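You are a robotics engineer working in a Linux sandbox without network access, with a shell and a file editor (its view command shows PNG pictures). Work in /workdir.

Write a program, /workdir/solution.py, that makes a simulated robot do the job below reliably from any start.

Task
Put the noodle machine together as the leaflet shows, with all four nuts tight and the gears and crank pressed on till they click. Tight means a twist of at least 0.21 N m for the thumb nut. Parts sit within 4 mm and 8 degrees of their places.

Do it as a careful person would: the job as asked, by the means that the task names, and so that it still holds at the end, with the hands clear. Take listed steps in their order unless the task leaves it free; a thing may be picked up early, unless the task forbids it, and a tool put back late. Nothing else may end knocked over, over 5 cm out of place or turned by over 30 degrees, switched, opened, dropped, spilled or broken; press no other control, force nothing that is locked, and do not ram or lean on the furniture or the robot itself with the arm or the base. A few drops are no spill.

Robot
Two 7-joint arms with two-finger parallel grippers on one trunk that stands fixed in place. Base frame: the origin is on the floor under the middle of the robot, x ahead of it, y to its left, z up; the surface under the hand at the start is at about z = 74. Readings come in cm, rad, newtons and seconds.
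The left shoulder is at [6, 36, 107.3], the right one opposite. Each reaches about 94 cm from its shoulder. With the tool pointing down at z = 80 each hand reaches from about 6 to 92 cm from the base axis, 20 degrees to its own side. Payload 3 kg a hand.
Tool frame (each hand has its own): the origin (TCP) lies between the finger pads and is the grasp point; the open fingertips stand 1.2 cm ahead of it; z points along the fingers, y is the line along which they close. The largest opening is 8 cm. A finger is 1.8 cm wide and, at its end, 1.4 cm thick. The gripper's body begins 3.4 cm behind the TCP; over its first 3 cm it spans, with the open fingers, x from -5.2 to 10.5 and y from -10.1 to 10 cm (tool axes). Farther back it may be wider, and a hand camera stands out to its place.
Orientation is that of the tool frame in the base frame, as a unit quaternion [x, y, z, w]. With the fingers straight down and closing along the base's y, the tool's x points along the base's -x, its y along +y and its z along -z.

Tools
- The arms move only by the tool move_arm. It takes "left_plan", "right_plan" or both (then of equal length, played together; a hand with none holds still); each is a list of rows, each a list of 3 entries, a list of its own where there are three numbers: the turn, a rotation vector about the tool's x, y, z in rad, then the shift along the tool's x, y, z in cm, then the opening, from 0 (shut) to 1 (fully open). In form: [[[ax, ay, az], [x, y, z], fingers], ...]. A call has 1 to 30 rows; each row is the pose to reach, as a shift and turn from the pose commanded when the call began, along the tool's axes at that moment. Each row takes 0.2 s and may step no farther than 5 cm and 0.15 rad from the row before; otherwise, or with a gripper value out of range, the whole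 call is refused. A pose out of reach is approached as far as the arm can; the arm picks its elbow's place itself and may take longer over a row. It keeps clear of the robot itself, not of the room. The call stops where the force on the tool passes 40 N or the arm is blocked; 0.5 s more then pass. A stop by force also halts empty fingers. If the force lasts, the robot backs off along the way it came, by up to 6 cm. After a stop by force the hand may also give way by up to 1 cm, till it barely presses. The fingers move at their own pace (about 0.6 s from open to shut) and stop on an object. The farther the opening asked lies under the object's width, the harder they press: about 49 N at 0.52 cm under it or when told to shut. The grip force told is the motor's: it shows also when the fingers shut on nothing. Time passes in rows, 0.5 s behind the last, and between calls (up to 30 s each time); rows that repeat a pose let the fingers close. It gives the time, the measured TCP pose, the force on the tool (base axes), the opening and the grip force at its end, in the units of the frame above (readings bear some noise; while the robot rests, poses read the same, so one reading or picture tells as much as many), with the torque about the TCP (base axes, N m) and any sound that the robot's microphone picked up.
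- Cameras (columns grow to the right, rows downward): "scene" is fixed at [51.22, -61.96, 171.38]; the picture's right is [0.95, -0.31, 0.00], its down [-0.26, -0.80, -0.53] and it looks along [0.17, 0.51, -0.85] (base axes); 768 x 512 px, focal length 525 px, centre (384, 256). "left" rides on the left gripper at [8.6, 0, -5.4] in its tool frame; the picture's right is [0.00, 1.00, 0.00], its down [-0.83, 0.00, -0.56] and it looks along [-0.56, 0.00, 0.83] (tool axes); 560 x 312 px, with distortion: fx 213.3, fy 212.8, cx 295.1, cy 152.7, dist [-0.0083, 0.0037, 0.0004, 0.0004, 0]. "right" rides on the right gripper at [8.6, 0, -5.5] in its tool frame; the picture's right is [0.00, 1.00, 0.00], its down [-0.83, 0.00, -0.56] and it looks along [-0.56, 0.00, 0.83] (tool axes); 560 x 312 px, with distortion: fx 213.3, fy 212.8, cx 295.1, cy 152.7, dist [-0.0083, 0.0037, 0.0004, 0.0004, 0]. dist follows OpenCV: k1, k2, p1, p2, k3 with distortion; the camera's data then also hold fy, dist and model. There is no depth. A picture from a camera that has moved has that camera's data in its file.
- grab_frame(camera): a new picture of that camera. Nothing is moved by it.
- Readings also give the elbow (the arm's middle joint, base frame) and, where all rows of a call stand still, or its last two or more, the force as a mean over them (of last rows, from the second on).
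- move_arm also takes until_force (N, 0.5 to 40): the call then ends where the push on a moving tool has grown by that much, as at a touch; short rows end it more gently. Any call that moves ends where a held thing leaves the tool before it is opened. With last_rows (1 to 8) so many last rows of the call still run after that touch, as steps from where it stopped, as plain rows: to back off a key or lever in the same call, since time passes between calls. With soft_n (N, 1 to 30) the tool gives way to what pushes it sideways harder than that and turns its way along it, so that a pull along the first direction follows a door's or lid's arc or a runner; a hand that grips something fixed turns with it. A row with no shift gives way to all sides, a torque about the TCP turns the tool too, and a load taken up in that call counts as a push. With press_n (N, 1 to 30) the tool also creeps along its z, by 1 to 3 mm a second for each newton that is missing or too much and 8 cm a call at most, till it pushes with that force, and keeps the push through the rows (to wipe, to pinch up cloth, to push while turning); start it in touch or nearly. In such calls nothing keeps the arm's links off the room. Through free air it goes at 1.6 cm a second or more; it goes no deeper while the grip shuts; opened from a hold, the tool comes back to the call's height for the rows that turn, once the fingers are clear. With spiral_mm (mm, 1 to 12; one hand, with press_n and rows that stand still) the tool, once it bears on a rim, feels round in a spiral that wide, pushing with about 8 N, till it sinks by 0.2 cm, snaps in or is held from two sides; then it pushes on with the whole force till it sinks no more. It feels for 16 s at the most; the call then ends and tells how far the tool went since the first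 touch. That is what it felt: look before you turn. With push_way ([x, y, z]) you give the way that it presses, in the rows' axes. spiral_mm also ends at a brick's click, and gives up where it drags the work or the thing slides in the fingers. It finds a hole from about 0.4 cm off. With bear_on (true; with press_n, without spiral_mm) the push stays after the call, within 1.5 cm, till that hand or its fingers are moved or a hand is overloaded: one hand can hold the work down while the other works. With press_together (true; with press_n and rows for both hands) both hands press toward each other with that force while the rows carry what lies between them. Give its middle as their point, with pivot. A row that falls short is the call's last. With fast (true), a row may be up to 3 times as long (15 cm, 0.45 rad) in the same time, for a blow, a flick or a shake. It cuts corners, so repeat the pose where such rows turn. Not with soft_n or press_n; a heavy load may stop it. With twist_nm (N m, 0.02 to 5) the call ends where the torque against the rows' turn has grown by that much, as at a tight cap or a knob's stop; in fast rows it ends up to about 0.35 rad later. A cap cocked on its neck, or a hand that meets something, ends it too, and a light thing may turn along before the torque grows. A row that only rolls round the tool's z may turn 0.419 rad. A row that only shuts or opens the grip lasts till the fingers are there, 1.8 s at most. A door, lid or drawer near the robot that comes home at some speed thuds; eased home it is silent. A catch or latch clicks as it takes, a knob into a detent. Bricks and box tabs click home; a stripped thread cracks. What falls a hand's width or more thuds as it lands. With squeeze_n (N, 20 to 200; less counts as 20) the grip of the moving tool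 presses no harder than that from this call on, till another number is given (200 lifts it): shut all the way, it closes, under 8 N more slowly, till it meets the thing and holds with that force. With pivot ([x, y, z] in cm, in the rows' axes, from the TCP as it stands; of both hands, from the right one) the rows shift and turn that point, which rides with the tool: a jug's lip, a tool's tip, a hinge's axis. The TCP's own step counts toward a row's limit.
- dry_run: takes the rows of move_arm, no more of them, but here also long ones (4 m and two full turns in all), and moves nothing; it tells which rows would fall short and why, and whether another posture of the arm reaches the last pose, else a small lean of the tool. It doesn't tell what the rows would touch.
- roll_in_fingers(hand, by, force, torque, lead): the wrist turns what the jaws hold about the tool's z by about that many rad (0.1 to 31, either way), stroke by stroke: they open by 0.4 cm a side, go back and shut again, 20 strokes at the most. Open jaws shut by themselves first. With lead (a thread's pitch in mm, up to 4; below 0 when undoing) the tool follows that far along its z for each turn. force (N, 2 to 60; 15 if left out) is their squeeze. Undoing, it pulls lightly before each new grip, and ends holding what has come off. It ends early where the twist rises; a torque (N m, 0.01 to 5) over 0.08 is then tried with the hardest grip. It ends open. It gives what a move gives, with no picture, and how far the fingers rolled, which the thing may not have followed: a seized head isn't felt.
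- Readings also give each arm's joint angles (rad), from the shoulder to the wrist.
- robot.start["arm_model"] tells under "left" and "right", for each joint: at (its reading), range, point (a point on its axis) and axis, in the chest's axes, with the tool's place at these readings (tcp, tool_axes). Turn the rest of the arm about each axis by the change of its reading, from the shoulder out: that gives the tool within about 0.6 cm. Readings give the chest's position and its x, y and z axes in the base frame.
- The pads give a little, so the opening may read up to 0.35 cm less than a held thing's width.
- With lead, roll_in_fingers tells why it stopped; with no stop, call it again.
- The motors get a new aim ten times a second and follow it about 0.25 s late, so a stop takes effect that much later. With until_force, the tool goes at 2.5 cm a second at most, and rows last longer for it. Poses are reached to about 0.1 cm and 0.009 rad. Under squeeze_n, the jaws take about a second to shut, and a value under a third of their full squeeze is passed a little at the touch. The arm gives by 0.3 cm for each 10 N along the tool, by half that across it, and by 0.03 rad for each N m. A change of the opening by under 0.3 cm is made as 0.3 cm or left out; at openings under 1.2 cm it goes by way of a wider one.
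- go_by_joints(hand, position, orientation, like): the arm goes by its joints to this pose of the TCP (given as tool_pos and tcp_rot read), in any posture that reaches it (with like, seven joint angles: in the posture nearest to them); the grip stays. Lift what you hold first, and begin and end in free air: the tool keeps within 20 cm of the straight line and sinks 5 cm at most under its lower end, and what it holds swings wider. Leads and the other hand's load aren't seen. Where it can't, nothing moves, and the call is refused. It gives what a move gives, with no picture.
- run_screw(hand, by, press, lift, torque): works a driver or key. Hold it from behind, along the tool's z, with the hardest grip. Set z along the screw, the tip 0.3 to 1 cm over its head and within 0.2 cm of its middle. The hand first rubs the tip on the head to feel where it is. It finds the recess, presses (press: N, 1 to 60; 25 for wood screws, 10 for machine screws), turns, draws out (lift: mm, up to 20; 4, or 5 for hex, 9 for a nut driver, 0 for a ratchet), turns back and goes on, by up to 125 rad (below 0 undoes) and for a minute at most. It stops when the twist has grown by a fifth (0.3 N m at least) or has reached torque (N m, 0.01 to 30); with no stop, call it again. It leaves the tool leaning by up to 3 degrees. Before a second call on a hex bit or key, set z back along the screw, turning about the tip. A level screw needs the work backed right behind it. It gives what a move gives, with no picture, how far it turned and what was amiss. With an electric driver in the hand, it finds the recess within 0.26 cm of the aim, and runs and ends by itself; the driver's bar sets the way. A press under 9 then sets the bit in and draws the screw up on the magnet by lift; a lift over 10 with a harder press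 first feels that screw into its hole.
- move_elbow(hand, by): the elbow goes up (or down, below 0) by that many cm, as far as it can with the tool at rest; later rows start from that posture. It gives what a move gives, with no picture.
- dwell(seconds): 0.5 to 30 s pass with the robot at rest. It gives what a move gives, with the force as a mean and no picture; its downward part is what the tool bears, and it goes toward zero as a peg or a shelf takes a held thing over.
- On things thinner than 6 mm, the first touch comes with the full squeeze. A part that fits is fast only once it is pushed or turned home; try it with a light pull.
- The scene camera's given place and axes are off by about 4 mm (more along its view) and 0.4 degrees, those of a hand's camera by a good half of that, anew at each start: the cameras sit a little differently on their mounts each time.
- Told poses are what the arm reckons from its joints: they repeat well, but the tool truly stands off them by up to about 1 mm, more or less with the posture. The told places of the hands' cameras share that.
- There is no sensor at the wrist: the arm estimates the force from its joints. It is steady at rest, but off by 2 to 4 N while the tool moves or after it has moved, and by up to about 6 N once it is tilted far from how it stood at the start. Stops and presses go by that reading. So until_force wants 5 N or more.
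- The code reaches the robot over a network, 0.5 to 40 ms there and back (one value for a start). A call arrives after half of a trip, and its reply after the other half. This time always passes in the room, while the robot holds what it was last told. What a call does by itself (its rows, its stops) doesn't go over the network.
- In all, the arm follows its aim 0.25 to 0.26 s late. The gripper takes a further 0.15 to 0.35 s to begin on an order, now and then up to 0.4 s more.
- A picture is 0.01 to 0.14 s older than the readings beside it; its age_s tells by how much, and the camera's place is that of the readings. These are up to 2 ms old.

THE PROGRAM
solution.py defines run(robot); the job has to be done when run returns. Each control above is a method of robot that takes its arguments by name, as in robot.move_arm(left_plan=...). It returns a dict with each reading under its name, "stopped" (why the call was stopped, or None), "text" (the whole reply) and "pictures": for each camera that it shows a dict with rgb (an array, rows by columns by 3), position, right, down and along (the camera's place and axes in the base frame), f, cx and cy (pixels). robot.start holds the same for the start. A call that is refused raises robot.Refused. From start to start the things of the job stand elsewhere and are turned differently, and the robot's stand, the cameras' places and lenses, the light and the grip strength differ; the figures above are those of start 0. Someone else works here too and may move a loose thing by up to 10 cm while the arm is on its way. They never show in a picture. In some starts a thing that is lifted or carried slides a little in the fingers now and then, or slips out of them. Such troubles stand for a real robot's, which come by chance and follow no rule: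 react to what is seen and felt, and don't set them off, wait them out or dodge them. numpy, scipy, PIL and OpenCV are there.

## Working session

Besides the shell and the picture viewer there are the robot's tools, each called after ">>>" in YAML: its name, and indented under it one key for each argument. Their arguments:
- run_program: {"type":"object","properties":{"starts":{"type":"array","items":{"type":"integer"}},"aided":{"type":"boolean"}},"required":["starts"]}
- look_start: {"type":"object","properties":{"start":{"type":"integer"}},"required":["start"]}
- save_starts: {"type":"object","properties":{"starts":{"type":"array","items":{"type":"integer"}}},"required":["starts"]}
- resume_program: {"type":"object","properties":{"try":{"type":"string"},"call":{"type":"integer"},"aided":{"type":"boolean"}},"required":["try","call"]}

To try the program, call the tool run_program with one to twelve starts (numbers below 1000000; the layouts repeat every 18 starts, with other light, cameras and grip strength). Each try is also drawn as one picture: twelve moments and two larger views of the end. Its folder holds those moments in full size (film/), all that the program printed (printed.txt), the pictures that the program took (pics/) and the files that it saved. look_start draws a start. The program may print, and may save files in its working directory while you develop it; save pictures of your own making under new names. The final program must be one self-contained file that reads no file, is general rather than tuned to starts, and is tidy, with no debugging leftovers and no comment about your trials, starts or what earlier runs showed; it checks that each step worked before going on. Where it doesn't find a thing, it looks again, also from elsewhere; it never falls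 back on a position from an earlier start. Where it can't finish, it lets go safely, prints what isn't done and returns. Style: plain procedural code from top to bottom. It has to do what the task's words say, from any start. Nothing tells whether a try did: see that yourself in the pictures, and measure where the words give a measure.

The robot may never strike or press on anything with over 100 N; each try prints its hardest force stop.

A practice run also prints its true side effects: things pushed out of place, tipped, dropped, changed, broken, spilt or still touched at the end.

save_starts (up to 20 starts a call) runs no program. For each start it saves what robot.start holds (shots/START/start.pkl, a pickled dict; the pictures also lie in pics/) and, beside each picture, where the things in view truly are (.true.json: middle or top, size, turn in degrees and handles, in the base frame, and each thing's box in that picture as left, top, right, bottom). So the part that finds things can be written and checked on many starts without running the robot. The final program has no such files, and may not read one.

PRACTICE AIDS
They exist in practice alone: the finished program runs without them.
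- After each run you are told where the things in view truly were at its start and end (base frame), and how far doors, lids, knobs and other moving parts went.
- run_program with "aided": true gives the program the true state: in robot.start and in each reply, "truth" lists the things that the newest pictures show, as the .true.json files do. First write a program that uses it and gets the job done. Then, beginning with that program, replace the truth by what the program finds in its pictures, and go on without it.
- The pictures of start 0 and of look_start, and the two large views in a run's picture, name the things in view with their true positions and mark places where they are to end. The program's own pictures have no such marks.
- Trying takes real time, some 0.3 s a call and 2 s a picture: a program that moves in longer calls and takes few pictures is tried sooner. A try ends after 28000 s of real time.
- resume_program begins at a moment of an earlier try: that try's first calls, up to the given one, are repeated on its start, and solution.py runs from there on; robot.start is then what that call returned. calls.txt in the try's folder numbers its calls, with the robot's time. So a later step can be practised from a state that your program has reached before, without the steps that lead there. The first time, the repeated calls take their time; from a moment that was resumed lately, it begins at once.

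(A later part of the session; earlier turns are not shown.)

>>> run_program:
  starts: [10,26,29,31,32,33]
  aided: true

```text
start 10: the program ran to its end; ended at 576 s after 233 calls; force stops 0; side effects: none; picture: runs/029_start10/film.png
truly, at the start (base frame, cm): grooved roller middle [58.5, 40.3, 76.6], turned -5.0 degrees; grooved roller middle [65.3, 39.7, 76.6], turned -5.0 degrees; smooth roller middle [72.1, 39.1, 77.0], turned -5.0 degrees; long drive roller middle [78.8, 37.4, 77.0], turned -5.0 degrees; short keeper middle [59.4, -6.5, 75.9], turned -98.0 degrees; short keeper middle [57.3, -20.8, 75.9], turned -106.0 degrees; long keeper middle [58.9, -12.8, 75.9], turned -101.0 degrees; long keeper middle [56.8, -27.4, 75.9], turned -86.0 degrees; top strap middle [89.7, 36.0, 75.6], turned -75.0 degrees; top strap middle [94.1, 37.2, 75.6], turned -75.0 degrees; feed chute middle [83.3, -22.5, 75.2], turned -86.0 degrees; thumb nut middle [69.0, -10.8, 74.8], turned -88.0 degrees; thumb nut middle [66.8, -19.6, 74.8], turned -74.0 degrees; thumb nut middle [64.5, -26.1, 74.8], turned -95.0 degrees; thumb nut middle [68.7, -33.8, 74.8], turned -97.0 degrees; small gear middle [79.7, -11.2, 75.1], turned -77.0 degrees
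truly, at the end (base frame, cm): grooved roller middle [63.0, 6.0, 81.5], turned 180.0 degrees; grooved roller middle [66.7, 6.0, 81.5], turned 180.0 degrees; smooth roller middle [71.2, 6.0, 81.5], turned 180.0 degrees; long drive roller middle [75.9, 4.9, 81.5], turned 0.0 degrees; short keeper middle [62.4, -11.0, 75.0], turned 1.0 degrees; short keeper middle [64.8, 14.5, 84.0], turned -90.0 degrees; long keeper middle [73.5, 14.5, 84.0], turned -90.0 degrees; long keeper middle [56.8, -27.4, 75.9], turned -86.0 degrees; top strap middle [89.7, 36.0, 75.6], turned -75.0 degrees; top strap middle [94.1, 37.2, 75.6], turned -75.0 degrees; feed chute middle [83.3, -22.5, 75.2], turned -86.0 degrees; thumb nut middle [72.0, -22.0, 74.8], turned -103.0 degrees; thumb nut middle [66.8, -19.6, 74.8], turned -74.0 degrees; thumb nut middle [64.5, -26.1, 74.8], turned -95.0 degrees; thumb nut middle [68.7, -33.8, 74.8], turned -97.0 degrees; small gear middle [79.7, -11.2, 75.1], turned -77.0 degrees
short keeper: stopped in row 11 (right hand): the held thing left the tool; the commanded 
short keeper: the arm fell short
while making good: the arm fell short
not done: fit a long keeper, fit a short keeper, fit a strap, fit a strap, fit a nut, fit

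start 26: the program ran to its end; ended at 1893 s after 513 calls; force stops 0; side effects: none; picture: runs/029_start26/film.png
truly, at the start (base frame, cm): grooved roller middle [58.6, 25.3, 76.6], turned -14.0 degrees; grooved roller middle [65.2, 23.7, 76.6], turned -14.0 degrees; smooth roller middle [71.8, 22.1, 77.0], turned -14.0 degrees; long drive roller middle [78.1, 19.4, 77.0], turned -14.0 degrees; short keeper middle [59.0, -17.6, 75.9], turned -94.0 degrees; short keeper middle [59.0, -27.6, 75.9], turned -76.0 degrees; long keeper middle [59.4, -23.0, 75.9], turned -87.0 degrees; long keeper middle [59.5, -36.9, 75.9], turned -92.0 degrees; top strap middle [87.9, 23.1, 75.6], turned -88.0 degrees; top strap middle [92.5, 23.2, 75.6], turned -88.0 degrees; feed chute middle [89.9, -25.2, 75.2], turned -90.0 degrees; thumb nut middle [66.8, -19.8, 74.8], turned -112.0 degrees; thumb nut middle [74.6, -27.5, 74.8], turned -87.0 degrees; thumb nut middle [69.7, -26.8, 74.8], turned -82.0 degrees; thumb nut middle [77.7, -41.8, 74.8], turned -81.0 degrees; small gear middle [75.6, -19.4, 75.1], turned -87.0 degrees
truly, at the end (base frame, cm): grooved roller middle [62.9, -3.9, 81.5], turned 180.0 degrees; grooved roller middle [66.6, -4.0, 81.5], turned 180.0 degrees; smooth roller middle [71.2, -3.8, 81.5], turned 180.0 degrees; long drive roller middle [75.8, -4.9, 81.5], turned 0.0 degrees; short keeper middle [64.8, -10.5, 84.0], turned 90.0 degrees; short keeper middle [64.8, 4.5, 84.0], turned -90.0 degrees; long keeper middle [73.5, -10.5, 84.0], turned -90.0 degrees; long keeper middle [73.5, 4.4, 84.0], turned -90.0 degrees; top strap middle [69.5, -10.6, 86.3], turned 0.0 degrees; top strap middle [69.5, 4.4, 86.3], turned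 0.0 degrees; feed chute middle [82.2, -3.1, 85.2], turned -90.0 degrees; thumb nut middle [60.3, -10.5, 87.5], turned -101.0 degrees; thumb nut middle [60.3, 4.5, 87.5], turned -62.0 degrees; thumb nut middle [78.9, -10.5, 87.5], turned -41.0 degrees; thumb nut middle [78.9, 4.5, 87.5], turned -41.0 degrees; small gear middle [62.9, -12.5, 81.5], turned 0.0 degrees
the noodle machine is put together

start 29: the program ran to its end; ended at 1968 s after 526 calls; force stops 0; side effects: none; picture: runs/029_start29/film.png
truly, at the start (base frame, cm): grooved roller middle [58.6, 22.2, 76.6], turned -10.0 degrees; grooved roller middle [65.3, 21.0, 76.6], turned -10.0 degrees; smooth roller middle [72.0, 19.8, 77.0], turned -10.0 degrees; long drive roller middle [78.5, 17.5, 77.0], turned -10.0 degrees; short keeper middle [57.8, -15.3, 75.9], turned -100.0 degrees; short keeper middle [60.6, -28.9, 75.9], turned -92.0 degrees; long keeper middle [60.7, -24.7, 75.9], turned -88.0 degrees; long keeper middle [60.6, -34.7, 75.9], turned -77.0 degrees; top strap middle [87.6, 26.8, 75.6], turned -82.0 degrees; top strap middle [92.1, 27.5, 75.6], turned -82.0 degrees; feed chute middle [86.9, -21.0, 75.2], turned -84.0 degrees; thumb nut middle [69.2, -17.1, 74.8], turned -89.0 degrees; thumb nut middle [68.4, -29.1, 74.8], turned -113.0 degrees; thumb nut middle [74.2, -38.1, 74.8], turned -96.0 degrees; thumb nut middle [68.1, -41.9, 74.8], turned -118.0 degrees; small gear middle [76.1, -22.6, 75.1], turned -97.0 degrees
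truly, at the end (base frame, cm): grooved roller middle [66.7, -4.1, 81.5], turned -180.0 degrees; grooved roller middle [63.0, -3.8, 81.5], turned -180.0 degrees; smooth roller middle [71.2, -3.8, 81.5], turned 180.0 degrees; long drive roller middle [75.8, -4.9, 81.5], turned 0.0 degrees; short keeper middle [64.8, 4.4, 84.0], turned 90.0 degrees; short keeper middle [64.8, -10.5, 84.0], turned -90.0 degrees; long keeper middle [73.4, -10.6, 84.0], turned -90.0 degrees; long keeper middle [73.5, 4.4, 84.0], turned -90.0 degrees; top strap middle [69.6, -10.6, 86.3], turned 0.0 degrees; top strap middle [69.7, 4.4, 86.3], turned 0.0 degrees; feed chute middle [82.2, -3.1, 85.2], turned -90.0 degrees; thumb nut middle [60.3, -10.5, 87.5], turned -115.0 degrees; thumb nut middle [78.9, 4.5, 87.5], turned -58.0 degrees; thumb nut middle [78.9, -10.5, 87.5], turned -80.0 degrees; small gear middle [63.0, -12.4, 81.5], turned 0.0 degrees; small gear middle [66.7, -12.7, 81.5], turned -180.0 degrees
the noodle machine is put together

start 31: the program ran to its end; ended at 2006 s after 543 calls; force stops 0; side effects: none; picture: runs/029_start31/film.png
truly, at the start (base frame, cm): grooved roller middle [59.0, 28.4, 76.6], turned 11.0 degrees; grooved roller middle [65.6, 29.7, 76.6], turned 11.0 degrees; smooth roller middle [72.3, 31.0, 77.0], turned 11.0 degrees; long drive roller middle [79.2, 31.1, 77.0], turned 11.0 degrees; short keeper middle [59.7, -17.6, 75.9], turned -88.0 degrees; short keeper middle [60.3, -29.6, 75.9], turned -108.0 degrees; long keeper middle [57.9, -24.0, 75.9], turned -75.0 degrees; long keeper middle [58.3, -35.7, 75.9], turned -65.0 degrees; top strap middle [87.8, 19.9, 75.6], turned -86.0 degrees; top strap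 middle [92.4, 20.2, 75.6], turned -86.0 degrees; feed chute middle [82.7, -21.6, 75.2], turned -89.0 degrees; thumb nut middle [66.5, -16.9, 74.8], turned -82.0 degrees; thumb nut middle [64.6, -24.0, 74.8], turned -87.0 degrees; thumb nut middle [65.4, -36.4, 74.8], turned -112.0 degrees; thumb nut middle [78.5, -46.3, 74.8], turned -104.0 degrees; small gear middle [73.9, -24.2, 75.1], turned -111.0 degrees
truly, at the end (base frame, cm): grooved roller middle [66.7, -3.8, 81.5], turned -180.0 degrees; grooved roller middle [63.0, -3.8, 81.5], turned -180.0 degrees; smooth roller middle [71.2, -3.8, 81.5], turned 0.0 degrees; long drive roller middle [75.8, -4.9, 81.5], turned 0.0 degrees; short keeper middle [64.8, -10.5, 84.0], turned 90.0 degrees; short keeper middle [64.8, 4.5, 84.0], turned -90.0 degrees; long keeper middle [73.6, 4.5, 84.0], turned -90.0 degrees; long keeper middle [73.5, -10.5, 84.0], turned -90.0 degrees; top strap middle [69.6, -10.6, 86.3], turned 0.0 degrees; top strap middle [69.6, 4.5, 86.3], turned 0.0 degrees; feed chute middle [82.2, -3.0, 85.2], turned -90.0 degrees; thumb nut middle [60.3, -10.5, 87.5], turned 9.0 degrees; thumb nut middle [78.9, 4.5, 87.5], turned -49.0 degrees; thumb nut middle [78.9, -10.5, 87.5], turned -55.0 degrees; thumb nut middle [60.3, 4.5, 87.5], turned -62.0 degrees; small gear middle [63.0, -12.4, 81.5], turned 0.0 degrees
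the noodle machine is put together

start 32: the program ran to its end; ended at 2037 s after 552 calls; force stops 0; side effects: none; picture: runs/029_start32/film.png
truly, at the start (base frame, cm): grooved roller middle [58.6, 26.4, 76.6], turned 2.0 degrees; grooved roller middle [65.4, 26.7, 76.6], turned 2.0 degrees; smooth roller middle [72.2, 26.9, 77.0], turned 2.0 degrees; long drive roller middle [79.1, 26.1, 77.0], turned 2.0 degrees; short keeper middle [56.8, -15.8, 75.9], turned -97.0 degrees; short keeper middle [62.4, -30.3, 75.9], turned -90.0 degrees; long keeper middle [57.5, -25.5, 75.9], turned -99.0 degrees; long keeper middle [59.2, -35.7, 75.9], turned -90.0 degrees; top strap middle [86.7, 21.5, 75.6], turned -95.0 degrees; top strap middle [91.3, 21.1, 75.6], turned -95.0 degrees; feed chute middle [88.8, -32.4, 75.2], turned -103.0 degrees; thumb nut middle [74.1, -16.5, 74.8], turned -102.0 degrees; thumb nut middle [72.2, -23.0, 74.8], turned -90.0 degrees; thumb nut middle [72.6, -35.5, 74.8], turned -87.0 degrees; thumb nut middle [67.3, -38.8, 74.8], turned -91.0 degrees; small gear middle [79.8, -23.2, 75.1], turned -79.0 degrees
truly, at the end (base frame, cm): grooved roller middle [66.7, -3.8, 81.5], turned 180.0 degrees; grooved roller middle [62.9, -3.8, 81.5], turned 0.0 degrees; smooth roller middle [71.2, -3.8, 81.5], turned -180.0 degrees; long drive roller middle [75.8, -4.9, 81.5], turned 0.0 degrees; short keeper middle [64.8, -10.6, 84.0], turned -90.0 degrees; short keeper middle [64.8, 4.5, 84.0], turned -90.0 degrees; long keeper middle [73.6, 4.4, 84.0], turned -90.0 degrees; long keeper middle [73.5, -10.5, 84.0], turned -90.0 degrees; top strap middle [69.5, -10.6, 86.3], turned 0.0 degrees; top strap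 middle [69.6, 4.4, 86.3], turned 0.0 degrees; feed chute middle [82.1, -3.1, 85.2], turned -90.0 degrees; thumb nut middle [60.3, -10.5, 87.5], turned -7.0 degrees; thumb nut middle [60.3, 4.5, 87.5], turned -75.0 degrees; thumb nut middle [78.9, 4.5, 87.5], turned -35.0 degrees; thumb nut middle [78.9, -10.5, 87.5], turned -83.0 degrees; small gear middle [62.9, -12.4, 81.5], turned -180.0 degrees
nut: stopped in row 5 (right hand): the held thing left the tool; the commanded pose is no
the noodle machine is put together

start 33: the program ran to its end; ended at 2111 s after 581 calls; force stops 0; side effects: none; picture: runs/029_start33/film.png
truly, at the start (base frame, cm): grooved roller middle [59.1, 19.3, 76.6], turned -3.0 degrees; grooved roller middle [65.9, 18.9, 76.6], turned -3.0 degrees; smooth roller middle [72.7, 18.5, 77.0], turned -3.0 degrees; long drive roller middle [79.4, 17.0, 77.0], turned -3.0 degrees; short keeper middle [59.0, -18.1, 75.9], turned -119.0 degrees; short keeper middle [59.6, -30.6, 75.9], turned -77.0 degrees; long keeper middle [59.8, -25.0, 75.9], turned -76.0 degrees; long keeper middle [60.7, -35.8, 75.9], turned -96.0 degrees; top strap middle [88.6, 19.8, 75.6], turned -81.0 degrees; top strap middle [93.1, 20.5, 75.6], turned -81.0 degrees; feed chute middle [86.1, -22.6, 75.2], turned -93.0 degrees; thumb nut middle [69.7, -19.5, 74.8], turned -87.0 degrees; thumb nut middle [70.2, -27.9, 74.8], turned -61.0 degrees; thumb nut middle [75.8, -27.6, 74.8], turned -67.0 degrees; thumb nut middle [75.4, -40.9, 74.8], turned -93.0 degrees; small gear middle [74.6, -21.3, 75.1], turned -90.0 degrees
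truly, at the end (base frame, cm): grooved roller middle [66.7, -4.0, 81.5], turned -180.0 degrees; grooved roller middle [63.0, -3.8, 81.5], turned 0.0 degrees; smooth roller middle [71.2, -3.8, 81.5], turned -180.0 degrees; long drive roller middle [75.8, -4.9, 81.5], turned 0.0 degrees; short keeper middle [64.8, -10.5, 84.0], turned -90.0 degrees; short keeper middle [64.8, 4.5, 84.0], turned -90.0 degrees; long keeper middle [73.5, 4.5, 84.0], turned -90.0 degrees; long keeper middle [73.5, -10.5, 84.0], turned -90.0 degrees; top strap middle [69.5, -10.4, 86.3], turned 0.0 degrees; top strap middle [69.7, 4.5, 86.3], turned 0.0 degrees; feed chute middle [82.2, -3.1, 85.2], turned -90.0 degrees; thumb nut middle [60.3, -10.5, 87.5], turned -89.0 degrees; thumb nut middle [78.9, -10.5, 87.5], turned -8.0 degrees; thumb nut middle [78.9, 4.5, 87.5], turned -29.0 degrees; thumb nut middle [60.3, 4.5, 87.5], turned -65.0 degrees; small gear middle [63.0, -12.4, 81.5], turned 0.0 degrees
nut: it is not where it was
small gear: stopped in row 13 (right hand): the held thing left the tool; the commanded po
the noodle machine is put together
```

```bash
cd /workdir; ls; ls dev dev/src; wc -l dev/src/*; cat dev/o1.txt | tail -40
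```

```text
dev
pics
runs
shots
solution.py
start0
tri.py
dev:
P005.pkl
Pall_cam.pkl
Pall_tool.pkl
build.sh
det.pkl
dimfit.py
e1.py
e2.py
e3.py
e4.py
e5.py
ed.py
f_all.py
f_all2.py
f_frame.py
f_parts.py
fitdim.py
geo.py
hook.py
kin.py
lay0.pkl
lay1.pkl
leaf.py
leaf2.py
lg.sh
lib0.py
lib1.py
m1.py
m12.py
m2.py
m3.py
m4.py
m5.py
m6.py
m7.py
mock.py
o1.txt
o2.txt
ot.py
pv.py
sol.py
src
src_026
t1.py
t10.py
t11.py
t12.py
t13.py
t14.py
t15.py
t16.py
t17.py
t18.py
t19.py
t2.py
t20.py
t21.py
t22.py
t23.py
t24.py
t25.py
t26.py
t27.py
t3.py
t4.py
t5.py
t6.py
t7.py
t8.py
t9.py
u1.py
u2.py
u3.py
u4.py
u5.py
vw.py

dev/src:
10_geometry.py
20_models.py
30_vision.py
40_planning.py
50_moving.py
60_finding.py
70_job.py
  184 dev/src/10_geometry.py
  219 dev/src/20_models.py
  333 dev/src/30_vision.py
  288 dev/src/40_planning.py
  179 dev/src/50_moving.py
  142 dev/src/60_finding.py
  346 dev/src/70_job.py
 1691 total
0 20 23.5 maxerr 0.16 [('black gear', 0.7), ('grooved roller', 0.68), ('drive roller', 0.66)]
1 20 25.9 maxerr 0.19 [('grooved roller', 0.71), ('black gear', 0.68), ('drive roller', 0.65)]
2 20 24.7 maxerr 0.13 [('smooth roller', 0.66), ('grooved roller', 0.66), ('drive roller', 0.57)]
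3 20 30.2 maxerr 0.15 [('smooth roller', 0.67), ('grooved roller', 0.67), ('drive roller', 0.55)]
4 20 115.7 maxerr 0.19 [('grooved roller', 0.68), ('black gear', 0.65), ('drive roller', 0.61)]
5 20 47.4 maxerr 0.1 [('short keeper', 0.72), ('drive roller', 0.67), ('black gear', 0.64)]
6 20 54.3 maxerr 0.13 [('drive roller', 0.64), ('black gear', 0.62), ('short keeper', 0.6)]
7 20 41.8 maxerr 0.11 [('short keeper', 0.68), ('drive roller', 0.63), ('black gear', 0.61)]
8 20 39.4 maxerr 0.12 [('grooved roller', 0.6), ('smooth roller', 0.6), ('drive roller', 0.53)]
9 20 36.2 maxerr 1.55 [('short keeper', 0.65), ('black gear', 0.64), ('strap', 0.63)]
10 20 32.6 maxerr 0.16 [('grooved roller', 0.6), ('grooved roller', 0.6), ('smooth roller', 0.59)]
11 20 33.0 maxerr 0.14 [('black gear', 0.67), ('grooved roller', 0.64), ('drive roller', 0.6)]
12 20 41.8 maxerr 0.1 [('drive roller', 0.6), ('black gear', 0.58), ('crank', 0.52)]
13 20 36.5 maxerr 0.11 [('nut', 0.67), ('black gear', 0.61), ('drive roller', 0.58)]
14 20 32.7 maxerr 0.1 [('short keeper', 0.7), ('black gear', 0.69), ('drive roller', 0.67)]
15 20 29.3 maxerr 0.15 [('long keeper', 0.7), ('black gear', 0.65), ('crank', 0.58)]
16 20 31.4 maxerr 0.16 [('grooved roller', 0.62), ('smooth roller', 0.61), ('drive roller', 0.56)]
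17 20 47.9 maxerr 0.09 [('grooved roller', 0.63), ('smooth roller', 0.6), ('drive roller', 0.51)]
```

```bash
cd /workdir; ls runs | tail -12; ls runs/029_start10; wc runs/029_start10/log.txt; cut -c1-220 runs/029_start10/log.txt | tail -120
```

```text
027_start12
027_start2
027_start4
027_start7
027_start9
028_start3
029_start10
029_start26
029_start29
029_start31
029_start32
029_start33
calls.txt
dev
film
film.png
log.txt
pics
printed.txt
solution.py
state_0.pkl
state_1.pkl
state_2.pkl
state_3.pkl
state_4.pkl
state_5.pkl
state_6.pkl
 117 1895 9909 runs/029_start10/log.txt
[20 37s] survey right 0.69 [69.68  6.94 73.9  -0.03 -0.06 -0.08] w 8.0 
[41 77s] survey left 0.74 [69.63  6.83 74.01 -0.07  0.01 -0.09] w 8.0 
[41 77s] spotted strap 0.89 [ 94.23  37.1   75.11   0.05  -0.04 105.39] w 8.0 
[41 77s] spotted strap 0.85 [ 89.76  35.89  75.13   0.04  -0.02 105.42] w 8.0 
[41 77s] spotted grooved roller 0.60 [65.47 40.46 76.51 89.94 -3.95 -3.95] w 8.0 
[41 77s] spotted grooved roller 0.59 [58.67 41.07 76.51 89.99 -4.04 -4.04] w 8.0 
[41 77s] spotted smooth roller 0.58 [72.21 39.86 76.93 89.9  -3.98 -3.98] w 8.0 
[41 77s] spotted drive roller 0.57 [78.98 39.28 76.92 89.85 -3.82 -3.82] w 8.0 
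[41 77s] spotted long keeper 0.97 [ 56.79 -27.44  73.9   -0.01  -0.     3.87] w 8.0 
[41 77s] spotted long keeper 0.85 [ 58.92 -12.85  73.91  -0.01  -0.03 169.11] w 8.0 
[41 77s] spotted chute 0.83 [ 83.42 -22.5   73.92   0.01  -0.06   3.82] w 8.0 
[41 77s] spotted small gear 0.79 [ 75.86 -18.38  73.9   -0.02  -0.01   0.02] w 8.0 
[41 77s] spotted nut 0.78 [ 68.7  -33.86  73.9    0.    -0.01  -0.03] w 8.0 
[41 77s] spotted nut 0.78 [ 64.5  -26.19  73.9    0.    -0.01  -0.01] w 8.0 
[41 77s] spotted nut 0.78 [ 69.05 -10.78  73.9    0.02  -0.    -0.03] w 8.0 
[41 77s] spotted nut 0.76 [ 66.78 -19.64  73.91  -0.     0.    -0.01] w 8.0 
[41 77s] spotted crank 0.76 [  60.5   -33.76   73.9     0.     -0.01 -122.31] w 8.0 
[41 77s] spotted short keeper 0.71 [ 57.29 -20.79  73.9   -0.01   0.02 164.19] w 8.0 
[41 77s] spotted red gear 0.70 [ 70.87 -40.63  73.9    0.     0.01   0.26] w 8.0 
[41 77s] spotted short keeper 0.69 [ 59.48  -6.45  73.9    0.    -0.07 171.66] w 8.0 
[41 77s] spotted black gear 0.64 [ 74.24 -27.78  73.9   -0.01  -0.     0.09] w 8.0 
== state 0 at call 41 cpu 35
[49 121s] search small gear  w 8.0 p1
[49 121s] search small gear  w 8.0 p2
[49 121s] search small gear  w 8.0 p3
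[55 135s] close small gear 0.61 [ 0.01  0.02  0.01  0.05 -0.04 -0.04] w 8.0 p4
[55 135s] spotted small gear 0.63 [ 79.71 -11.21  73.9   -0.01   0.01  -0.01] w 8.0 
[55 135s] inspect small gear [ 79.2  -12.    75.24   0.     0.     0.  ] w 8.0 p5
[55 135s] inspect small gear [ 79.2  -12.    75.24   0.     0.     0.  ] w 8.0 p6
[55 135s] inspect small gear [ 79.2  -12.    75.24   0.     0.     0.  ] w 8.0 p7
[55 135s] plan drive roller left 0.4 False True [ 75.79   6.94  81.8  122.08 121.92  10.7 ] w 8.0 
[60 156s] close drive roller 0.71 [ 0.02  0.05  0.02  0.08 -0.13 -0.  ] w 5.4 p8
[63 164s] gripped 37.9 [ 0.01 -0.04 -0.09 -0.08  0.1  -0.37] w 4.35 
[67 172s] held drive roller 0.69 [ 0.    0.01  0.06 -0.01  0.04  0.25] w 4.35 p9
[69 177s] short 0.10 [-0.02  0.02 -0.09 -0.01  0.07 -0.16] w 4.35 
[73 182s] seat drive roller 0.71 [ 0.04  0.24 -0.06  1.06  0.17  0.  ] w 4.85 p10
== state 1 at call 73 cpu 45
[73 182s] plan smooth roller left 2.0 False True [ 71.03   6.94  82.48 107.3  107.16  33.82] w 4.85 
[75 188s] close smooth roller 0.71 [ 0.    0.04 -0.02  0.08  0.03 -0.  ] w 5.35 p11
[78 195s] gripped 37.7 [-0.03  0.   -0.   -0.26 -0.44 -0.25] w 4.35 
[82 203s] held smooth roller 0.68 [ 0.04  0.   -0.02 -0.01  0.63  0.29] w 4.35 p12
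[84 208s] short -0.04 [-0.03 -0.05  0.01  0.34 -0.16  0.14] w 4.35 
[88 213s] seat smooth roller 0.78 [ 0.07  0.18 -0.    0.65  0.02  0.  ] w 4.83 p13
== state 2 at call 88 cpu 47
[88 213s] plan grooved roller left 2.1 False True [ 66.51   6.95  83.   110.42 110.28  29.58] w 4.83 
[90 220s] close grooved roller 0.71 [-0.04  0.05  0.   -0.05 -0.01  0.  ] w 4.54 p14
[93 228s] gripped 37.4 [ 0.06 -0.02  0.03  0.41  0.11 -0.1 ] w 3.53 
[96 234s] held grooved roller 0.66 [-0.02 -0.   -0.09  0.    0.11  0.13] w 3.53 p15
[98 240s] short 0.03 [-0.03  0.02 -0.02  0.09  0.   -0.05] w 3.53 
[102 245s] seat grooved roller 0.64 [ 0.06  0.1  -0.04  0.67  0.04  0.  ] w 4.03 p16
== state 3 at call 102 cpu 51
[102 245s] plan grooved roller left 3.1 False True [ 62.77   7.96  82.72 107.3  107.16  33.82] w 4.03 
[105 253s] close grooved roller 0.68 [-0.02  0.04 -0.01 -0.06  0.15 -0.  ] w 4.54 p17
[108 260s] gripped 37.8 [-0.05 -0.03 -0.05 -0.08 -0.07  0.27] w 3.55 
[112 268s] held grooved roller 0.66 [ 0.07 -0.   -0.03  0.01  0.33 -0.26] w 3.55 p18
[114 274s] short -0.01 [ 0.03 -0.01  0.01 -0.16 -0.31 -0.36] w 3.55 
[118 279s] seat grooved roller 0.69 [ 0.08  0.12  0.01  1.2   0.   -0.  ] w 4.03 p19
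== state 4 at call 118 cpu 55
[118 279s] plan short keeper left 0.3 False True [ 64.86  14.44  85.31   0.13 179.94  -0.05] w 4.03 
[121 285s] close short keeper 0.63 [0.02 0.07 0.   0.01 0.03 0.09] w 3.04 p20
[124 292s] gripped 37.6 [-0.05 -0.01 -0.04  0.01  0.26 -0.32] w 2.1 
[128 300s] held short keeper 0.75 [ 0.15 -0.   -0.09  0.03  0.08  0.06] w 2.1 p21
[130 303s] short 2.40 [-0.   -0.05 -2.41  0.19  0.18 -0.03] w 2.1 
   [131] move_arm [64.88 14.42 85.36] [ 0.4 -2.2 -0.1] 2.1 the left tool went since the first touch: [-0.1, 0.04, 0.01] | stopped in row 8 (left hand): it sank and bears again, or is held from two sides; the commanded po
[131 310s] spiral 0.03 [ 0.09  0.08 -0.03  0.08 -0.16 -0.03] w 2.1 
[135 315s] seat short keeper 0.86 [-0.09  0.09  0.17 -0.3   0.07  0.06] w 2.5 p22
== state 5 at call 135 cpu 56
[135 315s] plan long keeper left 1.2 False True [ 72.17  14.43  85.32   0.13 179.94  -0.05] w 2.5 
[137 320s] close long keeper 0.65 [-0.01  0.1   0.02 -0.    0.03 -0.05] w 3.0 p23
[140 328s] gripped 37.7 [ 0.02 -0.03  0.03  0.24 -0.09  0.31] w 2.1 
[144 335s] held long keeper 0.80 [ 0.09 -0.   -0.11  0.   -0.23  0.05] w 2.1 p24
[146 340s] short 0.33 [ 0.02  0.03 -0.33  0.16 -0.36 -0.04] w 2.1 
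   [147] move_arm [72.12 14.38 85.29] [ 0.1 -2.1  0.2] 2.1 the left tool went since the first touch: [-0.08, 0.07, -0.01] | stopped in row 8 (left hand): it sank and bears again, or is held from two sides; the commanded 
[147 345s] spiral -0.02 [ 0.1   0.05  0.02  0.05 -0.59 -0.15] w 2.1 
[151 350s] seat long keeper 0.93 [-0.09  0.05  0.15 -0.38 -0.38 -0.13] w 2.5 p25
== state 6 at call 151 cpu 58
[151 350s] plan short keeper right 3.5 False False [ 58. -10.  77.   0. 150.  -0.] w 2.5 
[155 376s] close short keeper 0.68 [-0.01 -0.03  0.02 -0.02  0.01  0.85] w 6.7 p26
[158 384s] gripped 38.4 [-0.06  0.02  0.01 -0.03 -0.01 -0.09] w 5.71 
   [160] move_arm [58.7  -8.5  80.93] [1.8 1.1 0.7] 2.83 stopped in row 11 (right hand): the held thing left the tool; the commanded pose is now the measured one
PRINT short keeper: stopped in row 11 (right hand): the held thing left the tool; the commanded pose is now the measured one
[169 404s] search short keeper  w 7.98 p27
[169 404s] search short keeper  w 7.98 p28
[169 404s] search short keeper  w 7.98 p29
[175 417s] spotted short keeper 0.58 [ 58.55  -7.42  74.96  85.16 -34.1  -34.14] w 7.98 
[175 417s] inspect short keeper [57.1  -8.9  74.92  0.    0.    0.  ] w 7.98 p30
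[175 417s] inspect short keeper [57.1  -8.9  74.92  0.    0.    0.  ] w 7.98 p31
[175 417s] inspect short keeper [57.1  -8.9  74.92  0.    0.    0.  ] w 7.98 p32
[175 417s] plan short keeper right 3.8 False False [ 59.26 -12.    77.21 155.88  -0.    90.  ] w 7.98 
[178 450s] close short keeper 0.61 [-0.01 -0.01  0.06  0.08  0.07 -0.01] w 6.68 p33
[181 458s] gripped 38.1 [-0.01 -0.06  0.02 -0.07 -0.05  0.11] w 5.69 
   [184] move_arm [ 58.94 -11.77  80.98] [ 0.4 -0.7 -1.8] 5.69 right hand out of reach, approached as far as the arm can: row 5 (row 5: joint 2, 7 at its end (1 is at the shoulder); short by 0.2 cm and 0.105 rad)
PRINT short keeper: the arm fell short
   [185] move_arm [ 58.61 -11.41  84.08] [ 2.6 -1.7 -3.3] 5.69 right hand out of reach, approached as far as the arm can: row 9 (row 9: joint 2, 5 at its end (1 is at the shoulder); short by 1.3 cm and 0.122 rad)
PRINT while making good: the arm fell short
   [186] move_arm [ 58.6  -11.29  85.53] [ 1.7  2.4 -1.2] 5.69 right hand out of reach, approached as far as the arm can: row 3 (row 3: joint 2, 5 at its end (1 is at the shoulder); short by 0.2 cm and 0.122 rad)
PRINT while making good: the arm fell short
   [187] move_arm [ 58.61 -11.28  85.71] [ 3.3 -0.3 -2.7] 5.69 right hand out of reach, approached as far as the arm can: row 2 (row 2: joint 2, 5 at its end (1 is at the shoulder); short by 0.2 cm and 0.07 rad)
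PRINT while making good: the arm fell short
   [188] move_arm [ 58.61 -11.11  84.69] [ 3.8  1.  -0.7] 5.69 right hand out of reach, approached as far as the arm can: row 4 (row 4: joint 2, 5 at its end (1 is at the shoulder); short by 0.6 cm and 0.017 rad)
[198 495s] search short keeper  w 8.0 p34
[198 495s] search short keeper  w 8.0 p35
[198 495s] search short keeper  w 8.0 p36
[204 507s] close nut 0.77 [ 0.05 -0.07  0.04  0.02 -0.01 -0.03] w 8.0 p37
[204 507s] spotted short keeper 0.61 [ 60.6  -11.12  74.96  68.71  69.91  70.04] w 8.0 
[204 507s] inspect short keeper [ 63.01 -11.11  74.92   0.     0.     0.  ] w 8.0 p38
[204 507s] inspect short keeper [ 63.01 -11.11  74.92   0.     0.     0.  ] w 8.0 p39
[204 507s] inspect short keeper [ 63.01 -11.11  74.92   0.     0.     0.  ] w 8.0 p40
[204 507s] plan nut right 0.0 False False [  62.    -18.     75.6  -109.58  142.8     0.  ] w 8.0 
[207 522s] close nut 0.78 [-0.07  0.03  0.    0.01 -0.01 -0.01] w 3.78 p41
[210 530s] gripped 38.0 [-0.08  0.05  0.05 -0.32  0.11  0.15] w 2.67 
[213 534s] held nut 0.68 [-0.   -0.   -0.06  0.01  0.01 -0.  ] w 2.67 p42
[218 544s] plan nut right 0.0 False False [ 72.   -22.    75.6  -90.   155.88   0.  ] w 3.78 
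[220 547s] close nut 0.76 [ 0.04 -0.03  0.01 -0.   -0.02 -0.  ] w 3.78 p43
[223 554s] gripped 37.2 [ 0.03  0.06  0.03 -0.2  -0.28 -0.05] w 2.67 
[226 559s] held nut 0.63 [-0.   -0.   -0.12  0.01 -0.33 -0.  ] w 2.67 p44
PRINT not done: fit a long keeper, fit a short keeper, fit a strap, fit a strap, fit a nut, fit a nut, fit a nut, fit a nut, fit a red gear, fit a black gear, fit a small gear, fit a small gear, fit a crank, fit a chute,
```

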